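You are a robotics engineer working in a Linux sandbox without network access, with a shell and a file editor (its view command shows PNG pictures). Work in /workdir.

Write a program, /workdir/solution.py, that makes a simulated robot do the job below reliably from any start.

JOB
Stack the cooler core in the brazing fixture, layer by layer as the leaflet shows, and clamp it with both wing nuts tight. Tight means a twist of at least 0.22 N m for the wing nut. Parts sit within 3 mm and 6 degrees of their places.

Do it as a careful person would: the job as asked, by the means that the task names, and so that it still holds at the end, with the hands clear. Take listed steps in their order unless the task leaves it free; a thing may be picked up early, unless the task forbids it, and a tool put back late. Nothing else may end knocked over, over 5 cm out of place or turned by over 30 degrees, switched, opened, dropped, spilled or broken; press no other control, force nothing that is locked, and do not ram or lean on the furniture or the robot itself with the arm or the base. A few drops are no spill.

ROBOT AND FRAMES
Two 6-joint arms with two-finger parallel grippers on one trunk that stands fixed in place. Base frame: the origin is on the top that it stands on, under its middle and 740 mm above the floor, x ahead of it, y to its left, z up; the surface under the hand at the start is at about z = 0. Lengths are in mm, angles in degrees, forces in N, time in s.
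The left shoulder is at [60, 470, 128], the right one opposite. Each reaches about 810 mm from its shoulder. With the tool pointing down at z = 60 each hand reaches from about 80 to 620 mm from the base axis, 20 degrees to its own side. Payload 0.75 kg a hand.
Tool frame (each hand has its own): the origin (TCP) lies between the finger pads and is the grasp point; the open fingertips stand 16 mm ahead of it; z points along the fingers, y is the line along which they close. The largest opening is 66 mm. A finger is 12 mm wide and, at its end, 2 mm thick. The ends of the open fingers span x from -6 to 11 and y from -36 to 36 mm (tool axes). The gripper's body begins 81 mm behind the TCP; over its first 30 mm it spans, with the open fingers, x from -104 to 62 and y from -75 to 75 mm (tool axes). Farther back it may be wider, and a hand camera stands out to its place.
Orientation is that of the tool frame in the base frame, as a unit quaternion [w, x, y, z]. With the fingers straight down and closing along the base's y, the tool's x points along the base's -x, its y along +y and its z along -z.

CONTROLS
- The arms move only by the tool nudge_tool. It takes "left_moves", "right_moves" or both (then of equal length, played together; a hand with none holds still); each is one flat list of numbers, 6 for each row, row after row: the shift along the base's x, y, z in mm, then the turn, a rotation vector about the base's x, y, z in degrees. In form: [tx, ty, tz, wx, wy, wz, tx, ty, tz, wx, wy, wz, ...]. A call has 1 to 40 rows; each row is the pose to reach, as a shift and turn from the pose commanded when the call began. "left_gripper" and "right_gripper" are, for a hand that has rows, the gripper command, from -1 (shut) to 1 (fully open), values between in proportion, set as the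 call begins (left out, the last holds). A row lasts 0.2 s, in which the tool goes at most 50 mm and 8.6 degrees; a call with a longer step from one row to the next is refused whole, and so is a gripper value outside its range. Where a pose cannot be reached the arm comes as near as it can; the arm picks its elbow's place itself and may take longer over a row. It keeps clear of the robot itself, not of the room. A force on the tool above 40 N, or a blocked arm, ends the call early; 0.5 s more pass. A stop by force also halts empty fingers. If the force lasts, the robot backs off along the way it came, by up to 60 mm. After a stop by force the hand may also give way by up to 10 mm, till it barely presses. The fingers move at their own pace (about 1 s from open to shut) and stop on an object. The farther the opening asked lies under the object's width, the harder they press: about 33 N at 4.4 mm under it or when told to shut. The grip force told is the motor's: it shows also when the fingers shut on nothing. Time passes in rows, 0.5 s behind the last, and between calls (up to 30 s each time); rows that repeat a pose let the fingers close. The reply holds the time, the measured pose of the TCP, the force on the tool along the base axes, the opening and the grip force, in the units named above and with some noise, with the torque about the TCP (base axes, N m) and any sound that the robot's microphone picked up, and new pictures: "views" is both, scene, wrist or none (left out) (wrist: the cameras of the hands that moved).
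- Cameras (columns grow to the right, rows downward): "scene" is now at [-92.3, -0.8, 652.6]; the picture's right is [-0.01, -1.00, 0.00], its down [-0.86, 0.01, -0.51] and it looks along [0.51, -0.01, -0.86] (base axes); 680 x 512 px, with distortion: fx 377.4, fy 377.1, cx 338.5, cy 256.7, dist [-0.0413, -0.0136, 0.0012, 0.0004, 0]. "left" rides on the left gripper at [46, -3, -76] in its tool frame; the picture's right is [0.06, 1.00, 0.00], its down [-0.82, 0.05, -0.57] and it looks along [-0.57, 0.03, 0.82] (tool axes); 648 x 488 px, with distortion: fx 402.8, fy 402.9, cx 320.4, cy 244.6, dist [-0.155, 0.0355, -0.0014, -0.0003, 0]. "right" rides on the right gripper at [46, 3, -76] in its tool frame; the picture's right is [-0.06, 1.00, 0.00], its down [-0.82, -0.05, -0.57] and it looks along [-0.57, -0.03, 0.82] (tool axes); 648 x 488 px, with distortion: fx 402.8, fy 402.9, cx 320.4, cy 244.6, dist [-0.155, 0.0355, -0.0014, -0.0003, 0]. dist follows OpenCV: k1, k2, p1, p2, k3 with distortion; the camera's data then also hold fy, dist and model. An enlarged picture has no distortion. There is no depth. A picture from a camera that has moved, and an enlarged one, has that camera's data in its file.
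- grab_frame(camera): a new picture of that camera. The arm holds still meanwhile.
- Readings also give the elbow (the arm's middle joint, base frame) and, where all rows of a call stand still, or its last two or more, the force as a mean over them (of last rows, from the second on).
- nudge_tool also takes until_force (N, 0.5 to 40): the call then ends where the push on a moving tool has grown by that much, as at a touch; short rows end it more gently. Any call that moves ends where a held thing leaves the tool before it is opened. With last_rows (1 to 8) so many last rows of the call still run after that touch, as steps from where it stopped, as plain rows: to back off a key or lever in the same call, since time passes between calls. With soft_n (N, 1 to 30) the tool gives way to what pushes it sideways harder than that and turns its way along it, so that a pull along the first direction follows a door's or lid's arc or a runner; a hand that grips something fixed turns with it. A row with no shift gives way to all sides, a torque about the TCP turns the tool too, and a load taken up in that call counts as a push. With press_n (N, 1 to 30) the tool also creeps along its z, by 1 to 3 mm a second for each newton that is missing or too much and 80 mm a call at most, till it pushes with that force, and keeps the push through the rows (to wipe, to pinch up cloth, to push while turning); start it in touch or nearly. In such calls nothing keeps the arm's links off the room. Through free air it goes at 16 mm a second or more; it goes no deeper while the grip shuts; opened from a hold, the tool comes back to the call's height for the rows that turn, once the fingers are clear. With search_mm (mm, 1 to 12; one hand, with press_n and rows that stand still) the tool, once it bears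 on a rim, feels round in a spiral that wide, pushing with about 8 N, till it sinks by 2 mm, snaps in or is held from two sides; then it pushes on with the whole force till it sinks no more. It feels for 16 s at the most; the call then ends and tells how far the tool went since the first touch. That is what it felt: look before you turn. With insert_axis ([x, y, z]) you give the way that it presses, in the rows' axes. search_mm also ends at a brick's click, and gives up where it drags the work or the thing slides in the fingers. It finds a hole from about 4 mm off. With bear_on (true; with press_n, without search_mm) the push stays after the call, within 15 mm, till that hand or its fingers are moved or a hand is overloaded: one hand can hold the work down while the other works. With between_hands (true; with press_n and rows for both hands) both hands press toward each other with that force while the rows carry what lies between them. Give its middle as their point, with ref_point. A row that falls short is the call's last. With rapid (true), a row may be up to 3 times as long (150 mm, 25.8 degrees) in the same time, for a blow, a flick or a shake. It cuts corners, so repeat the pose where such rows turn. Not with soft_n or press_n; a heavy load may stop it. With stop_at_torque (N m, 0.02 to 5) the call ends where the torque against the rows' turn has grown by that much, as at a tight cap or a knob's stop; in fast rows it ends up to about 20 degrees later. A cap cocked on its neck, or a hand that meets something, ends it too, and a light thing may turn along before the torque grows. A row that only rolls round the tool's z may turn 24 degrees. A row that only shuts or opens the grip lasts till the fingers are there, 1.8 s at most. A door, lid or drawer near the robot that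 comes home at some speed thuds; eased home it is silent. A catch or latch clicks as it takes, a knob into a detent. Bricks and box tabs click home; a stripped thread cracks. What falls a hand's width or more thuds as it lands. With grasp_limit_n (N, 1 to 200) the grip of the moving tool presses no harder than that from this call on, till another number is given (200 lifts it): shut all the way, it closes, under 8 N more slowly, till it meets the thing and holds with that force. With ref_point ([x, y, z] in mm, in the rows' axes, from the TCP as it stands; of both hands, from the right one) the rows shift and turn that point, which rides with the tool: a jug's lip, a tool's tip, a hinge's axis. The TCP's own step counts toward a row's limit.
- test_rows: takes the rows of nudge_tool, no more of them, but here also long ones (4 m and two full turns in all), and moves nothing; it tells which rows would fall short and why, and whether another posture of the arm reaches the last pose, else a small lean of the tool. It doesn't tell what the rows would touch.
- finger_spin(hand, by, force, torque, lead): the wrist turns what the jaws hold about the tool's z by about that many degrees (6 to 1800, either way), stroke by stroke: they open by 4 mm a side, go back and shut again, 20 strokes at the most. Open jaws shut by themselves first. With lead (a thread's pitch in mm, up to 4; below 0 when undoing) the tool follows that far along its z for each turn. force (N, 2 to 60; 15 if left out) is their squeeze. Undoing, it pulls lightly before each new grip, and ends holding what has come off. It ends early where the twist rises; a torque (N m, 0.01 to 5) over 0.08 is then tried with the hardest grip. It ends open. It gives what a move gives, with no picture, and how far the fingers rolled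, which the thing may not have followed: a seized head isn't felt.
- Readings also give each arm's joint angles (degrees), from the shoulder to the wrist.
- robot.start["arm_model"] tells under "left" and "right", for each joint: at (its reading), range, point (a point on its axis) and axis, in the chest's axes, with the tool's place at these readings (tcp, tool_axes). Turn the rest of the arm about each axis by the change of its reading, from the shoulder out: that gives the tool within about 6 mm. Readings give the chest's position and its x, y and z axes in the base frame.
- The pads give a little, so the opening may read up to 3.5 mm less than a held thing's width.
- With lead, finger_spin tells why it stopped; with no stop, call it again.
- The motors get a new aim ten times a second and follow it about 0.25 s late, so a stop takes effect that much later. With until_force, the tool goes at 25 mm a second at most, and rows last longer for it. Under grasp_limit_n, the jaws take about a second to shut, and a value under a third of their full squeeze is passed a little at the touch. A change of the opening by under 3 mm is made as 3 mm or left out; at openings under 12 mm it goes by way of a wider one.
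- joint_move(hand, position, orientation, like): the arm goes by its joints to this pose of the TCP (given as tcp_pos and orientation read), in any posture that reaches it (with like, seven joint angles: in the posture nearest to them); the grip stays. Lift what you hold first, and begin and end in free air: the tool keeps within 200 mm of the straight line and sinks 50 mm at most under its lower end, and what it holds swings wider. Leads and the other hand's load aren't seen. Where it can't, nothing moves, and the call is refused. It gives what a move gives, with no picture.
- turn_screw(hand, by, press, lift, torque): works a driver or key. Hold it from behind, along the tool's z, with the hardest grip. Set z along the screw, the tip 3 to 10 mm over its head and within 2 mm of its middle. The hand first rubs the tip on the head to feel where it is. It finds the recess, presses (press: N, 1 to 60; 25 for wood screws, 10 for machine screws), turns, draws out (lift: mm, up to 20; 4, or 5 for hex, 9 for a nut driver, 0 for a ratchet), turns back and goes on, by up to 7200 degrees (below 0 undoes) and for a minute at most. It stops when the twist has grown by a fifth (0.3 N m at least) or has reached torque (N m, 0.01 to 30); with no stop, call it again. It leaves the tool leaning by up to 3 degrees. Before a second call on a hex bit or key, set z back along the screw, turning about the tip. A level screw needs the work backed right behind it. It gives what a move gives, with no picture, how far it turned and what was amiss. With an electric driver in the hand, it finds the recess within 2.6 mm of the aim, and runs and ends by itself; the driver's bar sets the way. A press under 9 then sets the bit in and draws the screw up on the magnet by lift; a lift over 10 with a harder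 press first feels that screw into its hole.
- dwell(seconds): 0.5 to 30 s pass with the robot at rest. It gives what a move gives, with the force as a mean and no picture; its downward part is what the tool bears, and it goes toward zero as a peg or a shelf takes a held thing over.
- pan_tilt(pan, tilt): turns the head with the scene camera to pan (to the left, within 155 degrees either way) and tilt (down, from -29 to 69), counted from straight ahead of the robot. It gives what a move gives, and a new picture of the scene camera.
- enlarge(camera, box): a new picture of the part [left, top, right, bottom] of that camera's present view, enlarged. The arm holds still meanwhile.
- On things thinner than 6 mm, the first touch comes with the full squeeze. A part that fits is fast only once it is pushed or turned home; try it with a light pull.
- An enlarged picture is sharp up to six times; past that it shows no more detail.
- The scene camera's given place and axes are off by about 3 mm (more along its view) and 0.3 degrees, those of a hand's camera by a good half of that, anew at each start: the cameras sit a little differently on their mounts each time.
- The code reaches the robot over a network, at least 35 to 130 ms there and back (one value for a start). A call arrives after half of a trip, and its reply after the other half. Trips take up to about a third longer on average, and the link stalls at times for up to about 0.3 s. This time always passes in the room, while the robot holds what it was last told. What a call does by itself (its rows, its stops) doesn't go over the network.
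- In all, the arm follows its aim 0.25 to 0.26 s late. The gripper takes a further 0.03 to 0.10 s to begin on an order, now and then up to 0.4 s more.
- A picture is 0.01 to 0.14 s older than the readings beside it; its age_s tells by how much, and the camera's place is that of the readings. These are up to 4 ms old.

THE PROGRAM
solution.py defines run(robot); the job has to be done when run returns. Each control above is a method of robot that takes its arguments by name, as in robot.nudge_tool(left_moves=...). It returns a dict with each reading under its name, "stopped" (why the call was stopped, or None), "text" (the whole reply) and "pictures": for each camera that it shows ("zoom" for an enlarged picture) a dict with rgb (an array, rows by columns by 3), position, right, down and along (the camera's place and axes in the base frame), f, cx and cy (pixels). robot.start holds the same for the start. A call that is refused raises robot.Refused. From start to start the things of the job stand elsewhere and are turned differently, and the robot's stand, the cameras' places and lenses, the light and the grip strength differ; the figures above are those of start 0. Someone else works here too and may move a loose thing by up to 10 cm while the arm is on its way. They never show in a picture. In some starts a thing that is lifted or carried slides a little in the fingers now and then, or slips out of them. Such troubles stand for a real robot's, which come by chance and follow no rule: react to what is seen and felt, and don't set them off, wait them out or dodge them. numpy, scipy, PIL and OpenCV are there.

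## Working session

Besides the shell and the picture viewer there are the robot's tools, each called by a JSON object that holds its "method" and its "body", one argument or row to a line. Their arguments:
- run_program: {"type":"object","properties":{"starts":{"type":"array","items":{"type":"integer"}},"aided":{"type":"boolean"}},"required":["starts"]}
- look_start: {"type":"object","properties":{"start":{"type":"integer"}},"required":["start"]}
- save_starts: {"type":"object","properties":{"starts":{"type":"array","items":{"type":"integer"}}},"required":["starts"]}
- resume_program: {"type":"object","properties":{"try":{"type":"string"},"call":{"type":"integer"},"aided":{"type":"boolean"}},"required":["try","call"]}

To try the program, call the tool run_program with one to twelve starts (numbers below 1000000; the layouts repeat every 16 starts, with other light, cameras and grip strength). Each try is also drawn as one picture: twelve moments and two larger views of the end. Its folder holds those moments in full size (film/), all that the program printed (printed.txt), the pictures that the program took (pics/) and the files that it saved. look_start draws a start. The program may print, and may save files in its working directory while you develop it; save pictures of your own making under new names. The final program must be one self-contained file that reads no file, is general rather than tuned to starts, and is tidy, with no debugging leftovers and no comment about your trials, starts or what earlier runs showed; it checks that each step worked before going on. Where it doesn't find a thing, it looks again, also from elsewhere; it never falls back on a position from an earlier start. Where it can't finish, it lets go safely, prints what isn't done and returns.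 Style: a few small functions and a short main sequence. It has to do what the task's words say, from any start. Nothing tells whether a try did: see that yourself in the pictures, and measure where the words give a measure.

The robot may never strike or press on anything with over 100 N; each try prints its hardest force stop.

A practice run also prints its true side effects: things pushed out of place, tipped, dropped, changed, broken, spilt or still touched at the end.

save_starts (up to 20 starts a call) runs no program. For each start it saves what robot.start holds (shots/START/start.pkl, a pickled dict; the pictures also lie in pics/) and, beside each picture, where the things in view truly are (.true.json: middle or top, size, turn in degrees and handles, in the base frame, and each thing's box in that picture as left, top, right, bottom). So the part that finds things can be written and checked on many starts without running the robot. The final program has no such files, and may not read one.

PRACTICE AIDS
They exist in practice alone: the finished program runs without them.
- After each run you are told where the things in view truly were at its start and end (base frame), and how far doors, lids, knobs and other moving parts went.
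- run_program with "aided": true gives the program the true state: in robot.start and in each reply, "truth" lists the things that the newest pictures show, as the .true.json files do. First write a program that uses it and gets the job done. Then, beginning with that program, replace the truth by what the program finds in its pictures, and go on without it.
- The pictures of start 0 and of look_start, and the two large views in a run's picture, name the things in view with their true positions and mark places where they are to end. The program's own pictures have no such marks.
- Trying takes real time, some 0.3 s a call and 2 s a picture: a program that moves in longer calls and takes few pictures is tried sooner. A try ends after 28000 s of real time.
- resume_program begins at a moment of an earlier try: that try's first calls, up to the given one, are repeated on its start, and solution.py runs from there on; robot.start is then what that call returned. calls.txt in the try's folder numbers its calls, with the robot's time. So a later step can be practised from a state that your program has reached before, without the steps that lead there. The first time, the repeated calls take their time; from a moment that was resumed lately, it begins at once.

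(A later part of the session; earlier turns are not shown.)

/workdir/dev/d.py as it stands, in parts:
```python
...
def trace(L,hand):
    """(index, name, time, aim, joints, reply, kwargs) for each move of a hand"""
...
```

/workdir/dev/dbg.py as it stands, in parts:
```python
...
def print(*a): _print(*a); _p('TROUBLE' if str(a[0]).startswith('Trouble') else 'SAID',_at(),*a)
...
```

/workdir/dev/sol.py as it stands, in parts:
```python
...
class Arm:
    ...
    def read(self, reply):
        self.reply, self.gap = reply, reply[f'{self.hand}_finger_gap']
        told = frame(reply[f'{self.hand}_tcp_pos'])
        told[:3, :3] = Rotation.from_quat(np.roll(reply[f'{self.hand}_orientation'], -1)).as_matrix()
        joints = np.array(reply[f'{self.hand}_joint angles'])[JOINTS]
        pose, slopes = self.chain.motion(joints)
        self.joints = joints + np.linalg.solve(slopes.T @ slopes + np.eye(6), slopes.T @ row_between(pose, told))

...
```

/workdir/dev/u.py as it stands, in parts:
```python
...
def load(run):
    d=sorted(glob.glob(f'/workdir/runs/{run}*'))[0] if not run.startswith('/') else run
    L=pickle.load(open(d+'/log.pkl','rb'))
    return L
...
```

```bash
cd /workdir; ls; ls dev | head -120; ls runs 2>/dev/null | tail -30; cat dev/e63.py; cat dev/e60.py; cat dev/e62.py; cat dev/e53.py; cat dev/m.py
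```

```text
dev
pics
runs
shots
solution.py
src
start0
v.png
v2.png
v3.png
a.txt
b.txt
build.py
cache0.pkl
cache1.pkl
cache10.pkl
cache11.pkl
cache12.pkl
cache13.pkl
cache14.pkl
cache15.pkl
cache2.pkl
cache3.pkl
cache4.pkl
cache5.pkl
cache6.pkl
cache7.pkl
cache8.pkl
cache9.pkl
cases.py
d.py
dbg.py
drops.py
e1.py
e10.py
e11.py
e12.py
e13.py
e14.py
e15.py
e16.py
e17.py
e2.pkl
e2.py
e20.py
e21.py
e22.py
e23.py
e24.py
e25.py
e26.py
e27.py
e28.py
e29.py
e2b.pkl
e3.py
e30.py
e31.py
e32.py
e33.py
e34.py
e35.py
e36.py
e37.py
e38.py
e39.py
e3b.py
e4.py
e40.py
e41.py
e42.py
e43.py
e44.py
e45.py
e46.py
e47.py
e48.py
e49.py
e5.py
e50.py
e51.py
e52.py
e53.py
e54.py
e55.py
e56.py
e6.py
e60.py
e61.py
e62.py
e63.py
e7.py
e8.py
e9.py
ed.py
exphead.py
kin0.py
m.py
mkfins.py
mkreplay.py
o0.txt
o1.txt
p1.py
p10.py
p11.py
p12.py
p13.py
p14.py
p15.py
p16.py
p17.py
p18.py
p19.py
p2.py
p20.py
p21.py
p22.py
p23.py
p24.py
p3.py
p4.py
p5.py
p6.py
p7.py
p8.py
p9.py
r.py
sol.py
src_028
src_036
052_start274
052_start275
053_start269
054_start269
055_start269
056_start269
057_start276
057_start277
057_start278
057_start279
057_start280
057_start281
057_start282
057_start283
057_start284
057_start285
057_start286
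057_start287
058_start288
058_start289
058_start290
058_start291
058_start292
058_start293
058_start294
058_start295
058_start296
058_start297
058_start298
058_start299
from e60 import *
import sys
runs=sorted(glob.glob('/workdir/runs/05[278]_start*'))[int(sys.argv[1])::2]
for d in runs:
    b,V,L=setup(d[14:]); top=TopView(V); out=[]
    th=take_stock(top,[])
    top2=TopView(V); tr={}
    for t in th:
        s=copy(t); m=top2.merit(t.kind,t.pose); q=sharpen(V,s); tr[t.kind]=min(tr.get(t.kind,(9,9,9)),(round(m+q,2),round(m,2),round(q,2)))
    for kind in SIZES:
        for p in top.proposals(kind):
            t=Thing(kind,top.settle(kind,p)); m=top.merit(kind,t.pose)
            if m>.45:
                q=sharpen(V,t)
                if m+q>1.1: out.append('%s(%d,%d) %.2f+%.2f'%(kind,*t.pose[:2,3],m,q))
    print(d[-3:],'worst true',sorted((v[0],k) for k,v in tr.items())[:2],'| fakes',out,flush=True)
from e53 import *
import u
def setup(run):
    d=glob.glob('/workdir/runs/%s'%run)[0]
    L=pickle.load(open(d+'/log.pkl','rb'))
    f=sorted(glob.glob(d+'/state_thickplate_*.z'),key=lambda f:int(f[:-2].split('_')[-1]))[0]
    b=bench(f[14:]); views=[]
    for l in L[:16]:
        if l[0]=='enlarge' and len(views)<6:
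            p=dict(l[2]['pictures']['zoom']); p['rgb']=cv2.imdecode(p['rgb'],1); v=View(p); v.pose=b.head.correction@v.pose; views.append(v)
    return b,views,L
if __name__=='__main__':
    ims=[]
    for run in('043_start221','039_start220','048_start252','057_start282'):
        b,views,L=setup(run); row=[]
        for t in sorted([t for t in b.things if t.kind in ON_RACK],key=lambda t:t.pose[0,3]):
            e=apply(t.pose,[(0,27,3),(0,-27,3)]); e=e[e[:,0].argmin()]
            v=max(views,key=lambda v:v.margin(v.pixels(apply(inverse(v.pose),e)))); p=v.pixels(apply(inverse(v.pose),e))
            c=cv2.getRectSubPix(v.image,(70,40),tuple(map(float,p))); row.append(cv2.resize(c,None,fx=5,fy=5,interpolation=cv2.INTER_CUBIC))
        ims.append(np.hstack(row))
    cv2.imwrite('/workdir/v.png',np.clip(np.vstack(ims),0,255).astype(np.uint8)[:,:,::-1])
from e53 import *
def views_after(run,call,b):
    L=pickle.load(open('/workdir/runs/%s/log.pkl'%run,'rb')); views=[]
    for l in L[call:call+40]:
        if l[0]=='enlarge' and tuple(l[1]['box']) in Head.TILES and len(views)<6:
            p=dict(l[2]['pictures']['zoom']); p['rgb']=cv2.imdecode(p['rgb'],1); v=View(p); v.pose=b.head.correction@v.pose; views.append(v)
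    return views
if __name__=='__main__':
    b=bench('058_start289/state_trouble_454.z'); V=views_after('058_start289',454,b); top=TopView(V)
    keep=[t for t in b.things if t.stacked or t is b.fixture or top.likeness(t.kind,t.pose)>0.6]
    for t in keep: top.explain(t)
    for p in top.proposals('wide fin')[:8]:
        t=Thing('wide fin',top.settle('wide fin',p)); m=top.merit(t.kind,t.pose); q=sharpen(V,t)
        print(t.pose[:2,3].round(),round(yaw_of(t.pose)),'merit %.2f sharpen %.2f'%(m,q),'crest %.2f'%max(crest_match(v,'wide fin',t.pose,spread(2,2,2))[0] for v in V))
    layers=np.array([top.laid_flat(v) for v in V]); best=np.take_along_axis(layers,layers[...,3:].argmax(0)[None],0)[0][...,:3]
    im=np.vstack([best[::-1,::-1],np.dstack([top.unknown[::-1,::-1]*255]*3)]).clip(0,255).astype(np.uint8)
    cv2.imwrite('/workdir/v.png',cv2.resize(im,None,fx=.7,fy=.7,interpolation=cv2.INTER_AREA)[:,:,::-1])
from e34 import *
from e34 import _unpack
from types import SimpleNamespace as NS
exec('def _restore'+open('dbg.py').read().split('def _restore')[1].split('def _tip')[0]); _B=[0]
def bench(f):
    D=pickle.loads(zlib.decompress(open(glob.glob('/workdir/runs/'+f)[0],'rb').read()))
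    return _restore(NS(test_rows=lambda **k:{'text':'body'}),D)
if __name__=='__main__':
  for f in('048_start252/state_nut_786.z','035_start218/state_nut_830.z'):
    b=bench(f); nut=b.loose('wing nut')[0]; H=b.heights(without=nut); t=time.time()
    for a in b.arms: a.asked={}; a.gap=66
    P=sorted(((h.cost+b.effort(a,h,nut.pose,30,H,0),a,h) for h,a in product(lying_holds(nut),b.arms)),key=first)
    print(f,time.time()-t,nut.pose[:3,3],nut.pose[:3,2],nut.pose[:3,1])
    for c,a,h in P[:4]: T=nut.pose@h.pose; print(' %.1f %.1f'%(c,h.cost),a.hand,apply(T,TIP),T[:3,2],'lean %.0f'%np.degrees(np.arctan2(T[2,0],-T[2,2])))
    for (c,_,h),a in product([P[0],[p for p in P if (nut.pose@p[2].pose)[:3,1]@(nut.pose@P[0][2].pose)[:3,1]<0][0]],b.arms):
        tool=h.pose; lean=np.degrees(np.arctan2(tool[2,0],-tool[2,2])); tp=frame(turn=tool[:3,1]*(np.clip(lean,-52,42)-lean)); tp=raised(tp,-apply(tp,nut.shape.points)[:,2].min())
        S=[p@tp for s in (nut.home,*b.free_spots(nut)[:100:5]) for p in both_ways(s)]
        E=np.array([b.effort(a,h,s,30,H,0) for s in S]); print(a.hand,'lean %.0f tilt %.0f'%(lean,np.degrees(np.arccos(tp[2,2]))),np.sort(E)[:12], (E<8).sum(),len(E))
import sys,glob
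from u import *
d=sorted(glob.glob('/workdir/runs/%s*'%sys.argv[1]))[0]
ims=[]
for a in sys.argv[2:]:
    if a[0]=='p':
        f=glob.glob(d+'/pics/%03d_*.png'%int(a[1:]))[0]; im=cv2.imread(f); ims.append(cv2.resize(np.clip(255*(im/255)**.7,0,255).astype(np.uint8),(648,488)))
    else: ims.append(cv2.imread(d+'/fit%03d.jpg'%int(a)))
mont(ims,min(len(ims),2 if len(ims)<5 else 3),rgb=False,scale=1 if len(ims)<5 else .75)
```

```bash
cd /workdir/runs; cp -r ../src ../dev/src_058; ls 058_start296 | grep -v '^fit' | tr '\n' ' '; sed -n '/== pressure bar/,$p' 058_start296/trace.txt | cut -c1-220 | head -120
```

```text
calls.txt film film.png log.pkl pics printed.txt solution.py state_end_748.z state_graphiteblock_548.z state_hunt_636.z state_hunt_670.z state_longbar_246.z state_longbar_319.z state_narrowfin_287.z state_pressurebar_584.z state_pressurebar_656.z state_pressurebar_690.z state_shortbar_121.z state_shortbar_178.z state_shortbar_407.z state_shortbar_465.z state_thickplate_497.z state_thickplate_82.z state_thinsheet_209.z state_thinsheet_371.z state_trouble_630.z state_trouble_631.z state_trouble_665.z state_trouble_716.z state_trouble_718.z state_trouble_720.z state_trouble_722.z state_trouble_729.z state_widefin_149.z state_widefin_433.z trace.txt == pressure bar @584 t1146
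 take right pressure bar [552.4 -13.8   0. ] yaw -122 hold [35.   0.   2.8] lean 15 cost 7.6 SLIDE to [432.3 -63.6   0. ] @584 t1146
  fit 126 @587 take_bearings q 0.99/65 s 0.94 x [-0.8 -0.   0.1 -0.1 -0.1 -0. ]
  lower z33 [-0.7 -1.2  0.9 -0.1  0.  -0.1] @588
  fit 127 @589 look_at/hand pressure bar q 1.00/118 s 0.98 x [ 0.5  0.8 -0.2  0.   0.   0.3]
  top 9.8
  lower z3 [ 0.6  0.4 -0.3  0.1 -0.2 -0.1] @591
  trim z3 [ 0.6  0.4 -0.3  0.1 -0.2 -0.1] @591
 took gap 27.7 force 24.6 @594 t1177
 take right pressure bar [436.2 -62.7   0. ] yaw -122 hold [0.  0.  1.9] lean 5 cost 0.2  to [263.2  23.9  69. ] @599 t1186
  fit 128 @601 take_bearings q 0.90/254 s 0.85 x [ 0.   0.4 -0.2  0.  -0.1 -0. ]
  lower z32 [-0.   0.6  0.9  0.1 -0.1  0. ] @602
  fit 129 @603 look_at/hand pressure bar q 0.96/147 s 0.94 x [ 0.5  0.5 -0.9  0.   0.1 -0.1]
  fit 130 @603 look_at/hand pressure bar q 0.99/147 s 0.94 x [ 0.6  0.5 -1.   0.   0.1 -0. ]
  top 9.0
  lower z1 [ 0.  -1.2  0.5  0.   0.  -0.1] @605
  trim z1 [ 0.2  0.1  0.3  0.4  0.  -0.1] @606
 took gap 27.7 force 23.9 @607 t1198
  fit 131 @612 check_grip/hand pressure bar q 1.00/167 s 0.99 x [-0.7 -0.5  1.3  0.1  0.2  0.2]
  trim z100 [-0.1 -0.1 -0.7 -0.1  0.1 -0. ] @614
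  fit 132 @615 check_grip/hand pressure bar q 0.98/166 s 0.97 x [-0.3 -0.1 -0.9  0.  -0.7  0. ]
  fit 133 @616 check_aim/head pressure bar q 0.99/211 s 0.95 x [ 0.1  0.7  1.5 -0.   0.7 -0.2]
  trim z99 [ 0.3 -0.   0.4 -0.1  0.1 -0.1] @619
  fit 134 @620 check_grip/hand pressure bar q 0.99/165 s 0.98 x [-0.2 -0.6 -1.5  0.1 -0.7  0.2]
  fit 135 @621 check_aim/head pressure bar q 1.00/211 s 0.99 x [ 0.3  0.7  1.5 -0.   0.7 -0.2]
  trim z99 [ 0.4 -0.   0.7 -0.1  0.1 -0.1] @622
  fit 136 @623 check_grip/hand pressure bar q 0.99/165 s 0.98 x [-0.2 -0.7 -1.5  0.1 -0.7  0.2]
  fit 137 @624 check_aim/head pressure bar q 1.00/212 s 0.99 x [ 0.3  0.5  1.3 -0.2  0.7 -0.2]
  trim z100 [ 0.  -0.9 -0.  -0.3  0.7  0.2] @628
TROUBLE @630 t1232 Trouble: the right hand met something 11 mm too early.
  @631 nudge_tool stopped: stopped in row 6 (right hand): the held thing left the tool; the commanded pose is now the measured one stopped in row 6 (right hand): the held thing left the tool; the commanded pose is now th
TROUBLE @631 t1234 Trouble: the pressure bar slipped out of the right hand.
  FIXTURE MOVED [ 5.6 -0.7 -0.   0.  -0.   0.6]
  hunt pressure bar [271.2  16.7  70.1] ypr [-82.8   0.    0. ] @638 t1246
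  hunt pressure bar [262.2  20.   83.2] ypr [90.8 10.2 -0.2] @645 t1268
  fit 138 @645 track_down q 0.94/700 s 0.92 x [-0.3 -0.  -0.   0.1 -0.3  0. ]
  tracked pressure bar [262.2  19.6  83.2] ypr [90.8  9.9 -0.2] @645 t1268
survey @656 t1294 missing []
== pressure bar @656 t1294
 take left pressure bar [262.3  18.8  78.3] yaw 91 hold [0.  0.  1.9] lean 5 cost 0.2  to [262.6  18.3  69. ] @656 t1294
  fit 139 @659 take_bearings q 0.77/317 s 0.77 x [-0.4 -0.1  0.1  0.  -0.  -0. ]
  lower z110 [-0.3 -0.6  0.1 -0.2 -0.   0.3] @660
  fit 140 @661 look_at/hand pressure bar q 0.98/138 s 0.90 x [-0.1 -0.8 -1.4  0.1 -0.9  0. ]
  top 86.9
  lower z79 [-0.  -0.5  0.1 -0.  -0.1  0. ] @663
  trim z79 [-0.  -0.5  0.  -0.  -0.1  0. ] @663
 took gap 27.7 force 23.8 @664 t1314
  @665 nudge_tool stopped: stopped in row 6 (left hand): the held thing left the tool; the commanded pose is now the measured one stopped in row 6 (left hand): the held thing left the tool; the commanded pose is now the 
TROUBLE @665 t1317 Trouble: the pressure bar slipped out of the left hand.
  FIXTURE MOVED [-2.1 -0.6  0.   0.  -0.   0.2]
  hunt pressure bar [270.6  17.6  70. ] ypr [-82.8   0.    0. ] @672 t1330
  hunt pressure bar [270.   19.9  70. ] ypr [97.2  0.   0. ] @679 t1352
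  fit 141 @679 track_down q 0.72/295 s 0.55 x [ 0.   0.2 -0.  -0.  -0.  -0.2]
  tracked pressure bar [269.9  19.9  70. ] ypr [97. -0. -0.] @679 t1352
survey @690 t1377 missing []
== pressure bar @690 t1377
 take left pressure bar [269.9  19.9  65. ] yaw 97 hold [0.  0.  1.5] lean 0 cost 0.0  to [261.9  20.4  69. ] @690 t1377
  fit 142 @693 take_bearings q 0.86/113 s 0.82 x [-0.2 -0.1  0.  -0.   0.1  0. ]
  lower z96 [-0.2 -1.3  1.1 -0.3 -0.1  0.1] @694
  fit 143 @695 look_at/hand pressure bar q 0.75/200 s 0.71 x [-2.3  8.5 -0.3  0.1  0.  -6. ]
  lower z96 [ 0.8 -0.7  1.1 -0.3 -0.  -0.1] @696
  fit 144 @697 look_at/hand pressure bar q 0.64/135 s 0.58 x [-0.2 -1.9  0.   0.   0.   1.1]
  top 74.8
  lower z66 [-1.4  0.2  0.9  0.   0.  -0.1] @699
  trim z67 [ 0.1 -0.9  0.1 -0.4 -0.4 -0.1] @702
 took gap 26.2 force 23.8 @703 t1403
  fit 145 @708 check_grip/hand pressure bar q 0.65/163 s 0.53 x [ 0.3  2.6  3.  -0.2  7.1 -1.1]
  trim z98 [ -1.1   1.3 -18.2   1.9   0.8  -0. ] @713
  fit 146 @714 check_grip/hand pressure bar q 0.58/174 s 0.45 x [-1.8  0.9 -0.1 -0.   9.2 -0.3]
  fit 147 @715 check_aim/head pressure bar q 0.49/207 s 0.40 x [ 2.7 -3.   5.9  0.5  4.1  1.3]
REFUSED nudge_tool row 1 steps farther than a row can; nothing moved
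TROUBLE @716 t1419 Trouble: row 1 steps farther than a row can; nothing moved.
  @718 nudge_tool stopped: stopped in row 2 (left hand): the force on the tool passed its limit at 40 N (the readings are from after the stop); the commanded pose is now the measured one stopped in row 2 (left hand): the
TROUBLE @718 t1423 Trouble: the left arm was stopped: stopped in row 2 (left hand): the force on the tool passed its limit at 40 N (the readings are from after the stop); the commanded pose is now the measured one.
  @720 nudge_tool stopped: stopped in row 3 (left hand): the force on the tool passed its limit at 40 N (the readings are from after the stop); the commanded pose is now the measured one stopped in row 3 (left hand): the
TROUBLE @720 t1426 Trouble: the left arm was stopped: stopped in row 3 (left hand): the force on the tool passed its limit at 40 N (the readings are from after the stop); the commanded pose is now the measured one.
  @722 nudge_tool stopped: stopped in row 6 (left hand): the force on the tool passed its limit at 40 N (the readings are from after the stop); the commanded pose is now the measured one stopped in row 6 (left hand): the
TROUBLE @722 t1430 Trouble: the left arm was stopped: stopped in row 6 (left hand): the force on the tool passed its limit at 40 N (the readings are from after the stop); the commanded pose is now the measured one.
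  @725 joint_move stopped: stopped (left hand): the force on the tool passed its limit at 40 N (the readings are from after the stop); the commanded pose is now the measured one stopped (left hand): the force on the tool
  lower z24 [ 6.1  2.  -0.1  0.7  1.6 -2.7] @728
  @729 nudge_tool stopped: stopped in row 7 (left hand): the force on the tool passed its limit at 47 N (the readings are from after the stop); the commanded pose is now the measured one stopped in row 7 (left hand): the
TROUBLE @729 t1444 Trouble: the left arm was stopped: stopped in row 7 (left hand): the force on the tool passed its limit at 47 N (the readings are from after the stop); the commanded pose is now the measured one.
  lower z24 [-0.4  0.9  0.2  0.5 -0.3  0.1] @735
  lower z-6 [-0.5 -2.1  7.6 -0.5 -0.5  0.5] @737
  fit 148 @747 overview/head fixture q 0.12/463 s 0.06 x [-13.8   6.2   0.   -0.   -0.    4.8]
TROUBLE @747 t1483 Trouble: the fixture is not where it was.
SAID @748 t1484 Giving up. Not done: lay a pressure bar in layer 9; put the right wing nut on; put the left wing nut on; run the right wing nut down; tighten the left wing nut; tighten the right wing nut; check the left 
```

```bash
cd /workdir/runs; grep -h "TROUBLE" 048_*/trace.txt 052_*/trace.txt 057_*/trace.txt 058_*/trace.txt | sed 's/TROUBLE @[0-9]* t[0-9]* //' | sed 's/[0-9]\+/N/g' | sort | uniq -c | sort -rn | head -50
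```

```text
     14 Trouble: the left hand met something N mm too early.
     14 Trouble: the left arm was stopped: stopped in row N (left hand): the force on the tool passed its limit at N N (the readings are from after the stop); the commanded pose is now the measured one.
     10 Trouble: the short bar is not where it was.
      9 Trouble: the right hand met something N mm too early.
      8 Trouble: no wide fin is to be seen.
      7 Trouble: the wide fin slipped out of the left hand.
      5 Trouble: the wide fin is not where it was.
      5 Trouble: the long bar is not where it was.
      4 Trouble: the thin sheet slipped out of the right hand.
      3 Trouble: the wing nut does not sit on its stud.
      3 Trouble: the thick plate slipped out of the right hand.
      3 Trouble: the pressure bar slipped out of the left hand.
      3 Trouble: the long bar slipped out of the left hand.
      2 Trouble: the wing nut slipped out of the right hand.
      2 Trouble: the wing nut does not show between the fingers.
      2 Trouble: the right arm does not reach [N.  N. N.].
      2 Trouble: the pressure bar slipped out of the right hand.
      1 Trouble: the wing nut slipped out of the left hand.
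      1 Trouble: the wide fin does not lie in its place.
      1 Trouble: the short bar does not lie in its place.
      1 Trouble: the pressure bar is not where it was.
      1 Trouble: the narrow fin is not where it was.
      1 Trouble: the jaws closed to N mm on the wide fin.
      1 Trouble: the jaws closed to N mm on the thin sheet.
      1 Trouble: the jaws closed to N mm on the pressure bar.
      1 Trouble: the fixture is not where it was.
      1 Trouble: row N steps farther than a row can; nothing moved.
      1 Trouble: a wing nut is stuck above the pressure bar.
```

```bash
cd /workdir/runs; for r in 057_start286 058_start293 058_start295; do echo "#### $r"; grep -n -B22 "does not sit on its stud" $r/trace.txt | cut -c1-170; done
```

```text
#### 057_start286
357-  lower z67 [-0.1 -1.   2.4 -0.4 -0.1 -0.1] @675
358-  lower z67 [ 1.   0.4  2.4 -0.2 -0.1 -0.1] @678
359-  lower z67 [ 0.  -0.5  2.3 -0.2 -0.1 -0.1] @681
360-  fit 143 @691 stack_part/head pressure bar q 0.98/283 s 0.97 x [ 0.6  0.3 -0.3 -0.5 -0.1 -0. ]
361-  nut False z 78.0
362-== nut @694 t1280
363- take right wing nut [ 473.  -305.7    0. ] yaw 28 hold [0. 0. 4.] lean 0 cost 0.0  to [264.3 -13.4  93.4] @694 t1280
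364-  fit 144 @697 take_bearings q 0.81/117 s 0.74 x [-0.2  0.2  0.3 -0.  -0.  -0. ]
365-  lower z34 [ 1.1 -0.2  2.7 -0.1 -0.3  0. ] @698
366-  fit 145 @699 look_at/hand wing nut q 0.84/107 s 0.81 x [-0.9  0.2  0.2  0.   0.  -2.2]
367-  top 20.2
368-  lower z4 [-0.4 -0.1  0.6 -0.  -0.  -0.3] @701
369-  trim z5 [-0.4 -0.1 -0.  -0.  -0.  -0.3] @701
370- took gap 39.1 force 10.1 @702 t1297
371-  fit 146 @707 check_grip/hand wing nut q 0.89/103 s 0.82 x [-0.   0.   0.6  0.2  0.4 -0.1]
372-  trim z102 [ 0.   0.6  0.2  0.1  0.3 -0. ] @709
373-  fit 147 @710 check_grip/hand wing nut q 0.90/104 s 0.85 x [-0.1 -0.1  0.3 -0.4 -0.2 -0.1]
374-  fit 148 @710 check_aim/hand fixture q 0.65/47 s 0.64 x [ 0.8  0.2  0.1 -0.  -0.   0. ]
375-  fit 149 @710 check_aim/hand fixture q 0.69/46 s 0.61 x [-0.1 -0.2 -0.   0.   0.  -0. ]
376-  trim z102 [ 0.1  0.2  0.5 -0.3 -0.  -0.1] @710
377-  lower z85 [ 0.1  4.7  2.2  0.9 -0.2  0.2] @712
378-  nut False z 78.0
379:TROUBLE @723 t1334 Trouble: the wing nut does not sit on its stud.
#### 058_start293
425-  fit 155 @878 check_aim/hand fixture q 0.91/45 s 0.88 x [ 0.1  0.   0.1 -0.   0.  -0. ]
426-  trim z103 [ 0.3 -0.1  0.3  0.1  0.4 -0. ] @879
427-  lower z86 [-0.2 -0.1  1.7  0.1 -0.  -0.1] @881
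428-  fit 156 @892 locate_nut/head wing nut q 0.95/113 s 0.92 x [ 0.4 -0.7  3.9  0.   0.  -0.2]
429-  nut True z 81.6
430-  nut False z 77.7
431-== nut @895 t1637
432- take right wing nut [ 223.  -354.8    0. ] yaw 153 hold [0. 0. 4.] lean 0 cost 0.3  to [258.3  50.4  93.1] @895 t1637
433-  fit 157 @898 take_bearings q 0.94/74 s 0.92 x [ 0.3 -0.3 -0.1  0.   0.   0. ]
434-  lower z34 [ 1.2  1.1  0.4  0.2 -0.3  0.2] @899
435-  fit 158 @900 look_at/hand wing nut q 0.97/108 s 0.95 x [ 0.7 -0.3  0.1 -0.  -0.  -0.3]
436-  top 20.1
437-  lower z4 [-0.1 -0.1  0.2 -0.1 -0.2 -0.2] @902
438-  trim z4 [-0.1 -0.1  0.  -0.1 -0.2 -0.2] @902
439- took gap 38.9 force 10.7 @903 t1658
440-  fit 159 @909 check_grip/hand wing nut q 0.95/106 s 0.94 x [-1.1  0.2  0.4 -0.1 -0.3  0.1]
441-  trim z102 [ 0.2 -0.4  0.2  0.2 -0.   0.2] @911
442-  fit 160 @912 check_grip/hand wing nut q 0.95/110 s 0.93 x [-0.   0.   0.1 -0.1 -0.1 -0. ]
443-  fit 161 @912 check_aim/hand fixture q 0.95/44 s 0.87 x [ 0.2  0.   0.   0.  -0.  -0. ]
444-  trim z102 [-0.4  0.  -0.5  0.2 -0.3  0. ] @916
445-  lower z85 [-3.6  4.4  3.2  1.  -0.1  0.4] @918
446-  nut False z 77.7
447:TROUBLE @930 t1703 Trouble: the wing nut does not sit on its stud.
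#### 058_start295
358-== nut @717 t1436
359- take right wing nut [ 556.6 -309.5    0. ] yaw 98 hold [0. 0. 4.] lean 0 cost 0.0  to [257.  -17.1  93.4] @717 t1436
360-  fit 132 @720 take_bearings q 0.83/118 s 0.71 x [-0.1 -0.3 -0.2  0.  -0.  -0. ]
361-  lower z34 [ 0.2 -0.9 -3.1 -0.3  0.  -0. ] @721
362-  fit 133 @722 look_at/hand wing nut q 0.87/110 s 0.78 x [ 0.8  0.8 -0.2 -0.   0.   2. ]
363-  fit 134 @722 look_at/hand wing nut q 0.89/109 s 0.82 x [ 0.9  0.7 -0.3 -0.   0.   2. ]
364-  top 19.7
365-  lower z4 [ 0.3  0.2 -0.4 -0.  -0.1 -0.2] @724
366-  trim z4 [ 0.3  0.2 -0.4 -0.  -0.1 -0.2] @724
367- took gap 39.2 force 9.9 @725 t1454
368-  fit 135 @731 check_grip/hand wing nut q 0.95/103 s 0.84 x [-0.2  0.  -0.1 -0.   0.6  0.2]
369-  trim z102 [ 0.1  0.4  0.7  0.2 -0.2 -0. ] @734
370-  fit 136 @735 check_grip/hand wing nut q 0.94/103 s 0.90 x [ 0.  -0.  -0.  -0.  -0.   0.1]
371-  fit 137 @735 check_aim/hand fixture q 0.92/51 s 0.86 x [ 0.8 -0.3  0.3 -0.  -0.  -0. ]
372-  trim z102 [ 0.1  0.2 -1.  -0.8 -0.3 -0. ] @739
373-  fit 138 @745 check_grip/hand wing nut q 0.94/101 s 0.90 x [-0.2 -2.   1.5 -2.7  0.8  0.8]
374-  trim z101 [ 0.3  0.2  0.5  0.1 -0.2 -0.1] @748
375-  fit 139 @749 check_grip/hand wing nut q 0.96/102 s 0.95 x [-0.1 -0.3  0.4 -1.4 -0.6 -0.2]
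376-  fit 140 @749 check_aim/hand fixture q 0.84/51 s 0.69 x [ 0.7 -0.   0.2 -0.   0.  -0. ]
377-  trim z100 [ 0.1 -0.   1.5  0.1 -0.   0.1] @753
378-  lower z83 [ 0.1  4.1  2.8  1.  -0.1  0.1] @755
379-  nut False z 78.0
380:TROUBLE @766 t1523 Trouble: the wing nut does not sit on its stud.
```

```bash
cd /workdir/runs; for r in 048_* 052_* 057_* 058_*; do awk -v r=$r '/== pressure bar/{p=1} /== nut/{p=0} p&&/TROUBLE/{print r, $0}' $r/trace.txt | cut -c1-140 | head -3; done
```

```text
048_start254 TROUBLE @764 t1485 Trouble: the left hand met something 25 mm too early.
048_start261 TROUBLE @755 t1347 Trouble: the pressure bar slipped out of the right hand.
048_start263 TROUBLE @652 t1268 Trouble: the left hand met something 23 mm too early.
048_start263 TROUBLE @697 t1346 Trouble: the left hand met something 17 mm too early.
052_start265 TROUBLE @588 t1156 Trouble: the pressure bar is not where it was.
052_start271 TROUBLE @737 t1406 Trouble: the pressure bar slipped out of the left hand.
057_start277 TROUBLE @857 t1394 Trouble: the right hand met something 24 mm too early.
057_start279 TROUBLE @645 t1240 Trouble: the left hand met something 28 mm too early.
057_start281 TROUBLE @647 t1270 Trouble: the left hand met something 25 mm too early.
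057_start287 TROUBLE @693 t1336 Trouble: the jaws closed to 0 mm on the pressure bar.
058_start293 TROUBLE @739 t1394 Trouble: the right hand met something 24 mm too early.
058_start293 TROUBLE @791 t1472 Trouble: the right hand met something 24 mm too early.
058_start295 TROUBLE @632 t1258 Trouble: the pressure bar slipped out of the left hand.
058_start296 TROUBLE @630 t1232 Trouble: the right hand met something 11 mm too early.
058_start296 TROUBLE @631 t1234 Trouble: the pressure bar slipped out of the right hand.
058_start296 TROUBLE @665 t1317 Trouble: the pressure bar slipped out of the left hand.
```

```bash
cd /workdir/dev; cat > e64.py <<'E'
import re,glob,pickle,numpy as np
np.set_printoptions(precision=1,suppress=True,linewidth=200)
for d in sorted(glob.glob('/workdir/runs/05[278]_start*')):
    T=open(d+'/trace.txt').read().split('\n'); L=None
    for i,l in enumerate(T):
        if l.startswith(' take') and 'wing nut' in l and ('93.' in l.split('to')[-1]):
            hand=l.split()[1]; j=i+1; seen=False
            while j<len(T) and not T[j].startswith(('==','TROUBLE',' take')):
                if 'check_aim' in T[j]: seen=True; aim=T[j].split(' x ')[1]
                if seen and T[j].startswith('  trim z') and not 'check_grip' in T[j+1] or seen and T[j].startswith('  trim z') and int(T[j+1].split('@')[1].split()[0])>int(T[j].split('@')[1])+1:
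                    L=L or pickle.load(open(d+'/log.pkl','rb')); c=int(T[j].split('@')[1]); seen=False
                    P=[np.array(x[2][hand+'_tcp_pos']) for x in L[:c+3] if hand+'_tcp_pos' in x[2] and x[0]=='nudge_tool']
                    print(d[-3:],hand[0],c,aim,T[j].split('z')[1].split('@')[0][3:],'down',P[-2]-P[-3],P[-1]-P[-3])
                j+=1
E
python3 e64.py
```

```text
264 r 659 [ 0.3  0.2 -0.   0.   0.  -0. ]  [-0.1  0.1  0.4 -0.1  0.1  0.1]  down [  0.1  -0.2 -13.2] [ -0.3   0.  -16.9]
264 l 713 [ 0.5  0.1 -0.1 -0.  -0.   0. ]  [ 0.1 -0.1 -0.9  0.5  0.   0.2]  down [  0.6  -0.6 -10.4] [  0.3   0.2 -14.8]
265 r 676 [ 1.2  0.3  0.3 -0.  -0.   0. ]  [-0.2 -0.3  0.6  0.2 -0.5  0.1]  down [  0.3  -0.2 -11.6] [  0.8   0.3 -17.2]
265 l 736 [ 0.8  0.2 -0.1 -0.   0.  -0. ]  [-1.3 -0.1  0.7 -0.5 -0.3  0.1]  down [  1.7  -0.2 -12.8] [  1.8  -0.2 -16.3]
266 r 709 [-0.1 -0.4  0.1  0.  -0.   0. ]  [ 0.5  0.   0.2  0.2 -0.3 -0. ]  down [ -0.3   0.4 -14.2] [ -0.3   0.1 -16.3]
266 l 766 [-0.   0.2 -0.   0.  -0.  -0. ]  [ 0.1  0.2  0.   0.6 -0.   0.1]  down [ -0.1   1.  -10.8] [  0.2   0.2 -15.7]
267 r 712 [ 0.6 -0.5  0.3  0.   0.  -0. ]  [0.6 0.9 0.  0.2 0.2 0.1]  down [ -0.7   0.2 -13.3] [ -0.2   0.7 -16.6]
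267 l 786 [0.2 0.1 0.1 0.  0.  0. ]  [-0.1 -0.5 -0.6 -0.   0.1  0.1]  down [ -0.1  -0.6 -12.8] [ -0.3   0.3 -16.8]
268 r 713 [-0.2  0.3 -0.  -0.  -0.   0. ]  [ 0.2  0.1 -0.8 -0.5  0.2  0.2]  down [ 1.4  0.8 -2.7] [ 2.4  1.6 12.6]
268 r 724 [-0.5  0.3 -0.  -0.   0.   0. ]  [-0.4 -0.1  0.3 -0.3  0.2 -0.2]  down [  0.2   0.1 -13.9] [  0.1  -0.2 -17.5]
268 l 779 [-0.1  0.1  0.2 -0.  -0.   0. ]  [ 0.1 -0.2  0.1  0.1  0.   0.3]  down [  0.1  -0.5 -11.1] [  0.    0.3 -15.5]
270 r 765 [ 0.4 -0.3  0.2  0.  -0.   0. ]  [ 0.2  0.1 -0.8  0.  -0.3 -0.4]  down [ 1.5  0.1 -7.8] [  1.2   0.2 -13.2]
270 l 841 [ 0.5  0.1 -0.   0.  -0.   0. ]  [ 0.1  0.1  0.6 -0.8  0.2 -0.2]  down [ -0.9   0.1 -12.2] [ -0.3  -0.4 -16.5]
271 r 818 [ 0.3 -0.6  0.1  0.   0.   0. ]  [ 0.3  0.  -0.1 -0.3 -0.3 -0. ]  down [ -0.9   0.9 -11.3] [ -0.9   1.  -16.1]
271 l 876 [-0.1  0.   0.2  0.   0.   0. ]  [ 0.3 -0.2 -0.5  0.3 -0.2  0.2]  down [ -0.3   0.5 -11.6] [ -0.4   0.2 -17.1]
272 r 721 [-0.2 -0.4  0.1  0.  -0.  -0. ]  [ 0.1  0.3 -0.5  0.2 -0.   0.1]  down [ -0.5  -0.6 -11.1] [ -0.4  -0.3 -15.8]
272 l 786 [ 0.1 -0.1  0.  -0.  -0.  -0. ]  [-0.1 -0.1 -0.1  0.2 -0.1  0.2]  down [ -0.6   0.7 -10.3] [ -0.4   0.2 -16.1]
273 r 735 [-0.3 -0.  -0.   0.   0.   0. ]  [-0.1  0.1  0.8 -0.1  0.3  0. ]  down [ -1.   -0.6 -11.7] [ -0.5  -0.5 -16.7]
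273 l 795 [ 0.7  0.   0.1 -0.   0.   0. ]  [ 0.2 -0.1  1.   0.1 -0.6 -0.1]  down [ -0.1  -0.7 -12.5] [  0.3  -0.2 -17.4]
274 r 749 [-0.2 -0.3  0.1  0.   0.  -0. ]  [ 0.1  0.1 -0.4  0.4 -0.2 -0. ]  down [  0.1   0.1 -11.8] [  0.1  -0.2 -15.7]
274 r 788 [-0.1  0.  -0.1 -0.  -0.  -0. ]  [-0.4 -0.2  0.5 -0.5 -0.4 -0.1]  down [-0.2 -0.9 -9.3] [  0.   -0.2 -15.8]
275 r 696 [ 0.4 -0.   0.1  0.   0.   0. ]  [-0.2  0.3  0.4 -0.4 -0.7 -0. ]  down [  1.1   0.2 -12.3] [  0.8  -0.9 -16.5]
275 l 755 [ 0.2  0.   0.1 -0.   0.  -0. ]  [-0.1  0.2 -0.2  0.1 -0.2  0. ]  down [  0.    0.7 -11.3] [ -0.1  -0.1 -15.5]
276 r 682 [ 0.2  0.4  0.1 -0.  -0.  -0. ]  [ 0.2  0.2  0.5  0.  -0.  -0.2]  down [  0.    0.2 -11.7] [  0.3  -0.3 -18.9]
276 l 742 [ 0.1  0.4 -0.1 -0.  -0.  -0. ]  [-0.2 -0.5  0.3 -0.2 -0.4  0. ]  down [ -0.5   0.9 -13.1] [  0.1   0.7 -15.8]
277 r 949 [-0.  -0.5  0.1  0.   0.  -0. ]  [ 0.7  0.2 -0.4  0.9  0.4  0.2]  down [ -0.9  -0.5 -11.2] [ -0.9   0.1 -15.9]
277 r 984 [-0.1  0.2 -0.1 -0.   0.   0. ]  [ 0.2 -0.5  0.1  0.4  0.   0.1]  down [ -0.1  -0.8 -14.8] [ -0.1  -0.5 -15.1]
278 r 2319 [-0.5 -0.3 -0.1  0.   0.  -0. ]  [-0.1 -0.1  0.8  0.6  0.7  0.2]  down [ -0.5   1.  -12.5] [  0.    1.7 -16.1]
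278 r 2409 [-0.4  0.3  0.1 -0.  -0.   0. ]  [ 0.1  0.5 -0.2  0.2  0.1  0.1]  down [ -0.4  -1.3 -12.7] [ -0.3  -0.8 -18.4]
278 l 2475 [-0.2 -0.1 -0.   0.  -0.  -0. ]  [ 0.3  0.2  0.3 -0.2 -0.2  0.2]  down [  0.   -0.5 -12. ] [  0.1   0.  -18.6]
279 r 751 [ 0.2 -0.4 -0.1  0.  -0.  -0. ]  [ 0.3 -0.1  0.8  0.1  1.   0. ]  down [  2.4  -0.4 -11.1] [  2.1   0.3 -15.3]
279 l 812 [ 0.7  0.   0.  -0.  -0.   0. ]  [-0.3  1.1 -0.2  0.1 -0.2 -0.1]  down [  1.   -0.9 -11.8] [  0.6  -0.3 -15. ]
280 r 719 [ 0.8 -0.   0.1  0.  -0.  -0. ]  [ 0.2 -0.2 -1.5 -0.6 -0.6  0. ]  down [  0.2   1.6 -10.6] [  0.4   1.6 -13.9]
280 l 779 [-0.3  0.2  0.2 -0.  -0.   0. ]  [ 0.4 -0.1 -0.3  0.1  0.3  0.1]  down [  0.3   0.8 -12.7] [  0.1   0.1 -15.8]
281 r 732 [ 0.7  0.2  0.2 -0.  -0.   0. ]  [-0.3  0.3  0.4 -0.2 -0.1  0.1]  down [  0.7   0.2 -12.5] [  0.5  -0.7 -18.7]
281 l 792 [ 0.2  0.2 -0.  -0.   0.  -0. ]  [ 0.   0.3  0.9 -0.3  0.2 -0.1]  down [  0.3  -0.5 -12.8] [  0.5  -0.6 -17.4]
282 r 1045 [ 0.6 -0.5  0.   0.   0.   0. ]  [-0.3 -0.1  0.8 -0.6 -0.5  0. ]  down [  0.4   0.7 -15.9] [  0.4   0.2 -17.6]
282 l 1101 [ 0.1  0.1 -0.  -0.   0.   0. ]  [-0.1  0.  -0.1  0.4 -0.2 -0. ]  down [  0.8   0.4 -13.1] [  0.5   0.3 -15.4]
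283 r 677 [-0.1 -0.2  0.1  0.  -0.  -0. ]  [ 0.5 -0.3  0.3  0.3  0.3  0.1]  down [ -0.7   0.7 -13.4] [ -0.6   0.6 -17.7]
283 l 742 [ 0.2 -0.1  0.1  0.  -0.   0. ]  [-0.2 -0.2  0.8 -0.3 -0.2 -0.1]  down [  1.4  -0.9 -10.7] [  0.8   0.1 -18. ]
284 r 765 [-1.  -0.6  0.   0.  -0.  -0. ]  [ 0.2  0.2  0.7 -0.3  0.2  0.3]  down [ -0.3   0.1 -12.2] [  0.1  -0.1 -17.4]
284 l 826 [ 0.1 -0.2  0.2  0.   0.   0. ] [-0.2  0.2  0.6  0.3  0.   0.1]  down [  0.    0.5 -12.2] [  0.4   0.  -16.4]
285 r 903 [-0.7  0.  -0.1 -0.  -0.  -0. ]  [ 0.4 -0.2  1.   0.2 -0.4  0.1]  down [  0.8   0.3 -13.6] [  0.5   0.5 -15. ]
285 l 961 [-0.   0.2 -0.1  0.  -0.   0. ]  [ 0.4  0.  -0.9  0.2  0.4  0.3]  down [ -1.    1.  -11.4] [ -1.2   0.7 -14.7]
286 r 710 [-0.1 -0.2 -0.   0.   0.  -0. ]  [ 0.1  0.2  0.5 -0.3 -0.  -0.1]  down [  0.2   1.8 -11.4] [ -0.2   4.  -15.6]
286 l 858 [ 0.1  0.1 -0.   0.   0.   0. ]  [ 0.5  0.2 -0.4  0.1 -0.3 -0.1]  down [ -1.2   1.2 -12.1] [ -0.7   0.7 -15.3]
286 l 921 [-0.2 -0.   0.1  0.   0.   0. ]  [ 0.1  0.2  1.6 -0.   0.1  0.1]  down [  0.2  -0.5 -13.4] [ -0.1  -0.4 -17.4]
287 r 783 [ 0.9 -0.8  0.1  0.   0.  -0. ]  [-0.1 -0.1 -0.1 -0.  -0.9 -0. ]  down [ 1.5  2.1 -8.8] [  1.2   1.6 -15.3]
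287 l 841 [ 0.2  0.  -0.1  0.   0.   0. ]  [-0.5  0.1 -0.2  0.3  0.1  0.1]  down [  1.2  -0.8 -13.4] [  1.1  -0.1 -16.8]
288 r 702 [ 0.7 -0.2  0.2  0.   0.  -0. ]  [-0.4  0.   0.1 -0.5  0.2 -0.1]  down [  0.7   0.8 -10.9] [  0.8   1.  -16.2]
288 l 770 [ 0.7  1.  -0.1 -0.   0.  -0. ]  [-0.4  0.  -0.4 -0.4 -0.4  0.3]  down [ -0.2  -0.6 -11.5] [ -0.3  -0.4 -17. ]
290 r 767 [ 0.1  0.1  0.  -0.   0.   0.1]  [-0.1 -0.3  0.4 -0.1 -0.2 -0.3]  down [  0.   -0.4 -13.6] [  0.1  -0.1 -18.2]
290 r 844 [-0.1  0.1  0.5 -0.   0.   0. ]  [ 0.   0.3  0.4 -0.3 -0.1 -0. ]  down [  0.   -0.1 -14.7] [  0.   -0.4 -15.7]
291 r 768 [ 0.8  0.1  0.2 -0.   0.   0. ]  [-0.4  0.3  0.9 -0.4 -0.1 -0. ]  down [  1.4  -1.3 -13.8] [  0.8  -0.9 -18.6]
291 l 828 [ 0.1  0.5  0.1 -0.   0.  -0. ]  [-0.1  0.  -0.2  0.6 -0.3  0.1]  down [ -0.5   0.5 -12.7] [ -0.6   0.2 -15.9]
292 r 777 [ 1.   0.   0.1 -0.   0.   0. ]  [-0.  -0.1  1.4 -0.1 -0.2  0. ]  down [ -0.7  -0.5 -12.7] [ -0.4  -0.1 -17.2]
292 l 839 [-0.5  0.2  0.1 -0.  -0.  -0. ]  [-0.1  0.2  1.   0.2 -0.4  0.1]  down [  1.3   0.4 -12.6] [  0.9   0.1 -16.5]
293 r 879 [ 0.1  0.   0.1 -0.   0.  -0. ]  [ 0.3 -0.1  0.3  0.1  0.4 -0. ]  down [ -0.5  -0.6 -11.9] [ -0.6   0.  -16. ]
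293 r 916 [ 0.2  0.   0.   0.  -0.  -0. ]  [-0.4  0.  -0.5  0.2 -0.3  0. ]  down [ -3.2   4.  -12.4] [ -3.1   4.2 -13.6]
293 l 975 [-0.3 -0.2  0.  -0.  -0.  -0. ]  [ 0.3  0.4 -0.5 -0.1  0.3 -0.1]  down [ -0.1  -0.4 -13.5] [ -0.5  -0.5 -14.9]
294 r 1402 [ 0.8 -1.  -0.   0.   0.  -0. ]  [ 0.1 -0.1  0.2 -0.8 -0.1 -0. ]  down [  0.3   0.2 -11.4] [  0.3   0.3 -15.6]
294 l 1473 [ 0.2 -0.1 -0.3  0.  -0.   0. ]  [-0.2 -0.5 -0.2 -0.1  0.1  0.1]  down [  0.4  -0.6 -12.2] [  0.4   0.1 -15.5]
295 r 739 [ 0.8 -0.3  0.3 -0.  -0.  -0. ]  [ 0.1  0.2 -1.  -0.8 -0.3 -0. ]  down [ 0.7  0.8 -4.8] [ 0.9  1.1 11. ]
295 r 753 [ 0.7 -0.   0.2 -0.   0.  -0. ]  [ 0.1 -0.   1.5  0.1 -0.   0.1]  down [  0.1   2.8 -13.4] [  0.1   3.9 -16.1]
295 l 814 [ 0.2  0.3  0.1  0.   0.  -0. ]  [-0.  -1.4 -0.1 -0.2 -0.9  0. ]  down [-0.3 -0.2 -9.4] [ -0.3   0.8 -15.9]
295 l 872 [ 0.3  0.3  0.2 -0.   0.  -0. ]  [-0.3  0.2 -0.1  0.1  0.1 -0.3]  down [  1.   -0.3 -12.1] [  0.   -0.2 -16.4]
297 r 743 [ 0.1  0.2  0.2 -0.  -0.   0. ]  [ 0.1 -0.4  0.3  0.1 -0.2 -0.2]  down [ -0.5   0.3 -10.8] [ -0.6   0.8 -16.5]
297 l 803 [ 0.4  0.2  0.  -0.   0.  -0. ]  [ 0.2 -0.3 -0.8 -0.2 -0.1 -0.1]  down [  0.2   0.2 -10.6] [  0.4   0.3 -14.6]
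298 r 766 [-0. -0. -0.  0.  0. -0.]  [ 0.1  0.2 -1.  -0.2 -0.1 -0.2]  down [  0.3  -1.2 -10.1] [  0.3  -0.9 -17.2]
298 l 823 [-0.4  0.3  0.1 -0.  -0.  -0. ]  [ 0.1 -0.3 -0.9  0.4 -0.   0.1]  down [ -0.5   0.8 -11.6] [ -0.1   0.7 -14.8]
299 r 732 [ 0.2 -0.5  0.1  0.  -0.  -0. ]  [-0.2 -0.2  0.1  0.  -0.2  0.1]  down [ -0.1   0.3 -13.3] [  0.4  -0.3 -18.4]
299 l 805 [-0.2  0.4  0.2 -0.   0.   0. ]  [-0.2  0.  -0.3 -0.3 -0.2  0. ]  down [  0.    0.5 -12.5] [  0.4   0.  -16.4]
```

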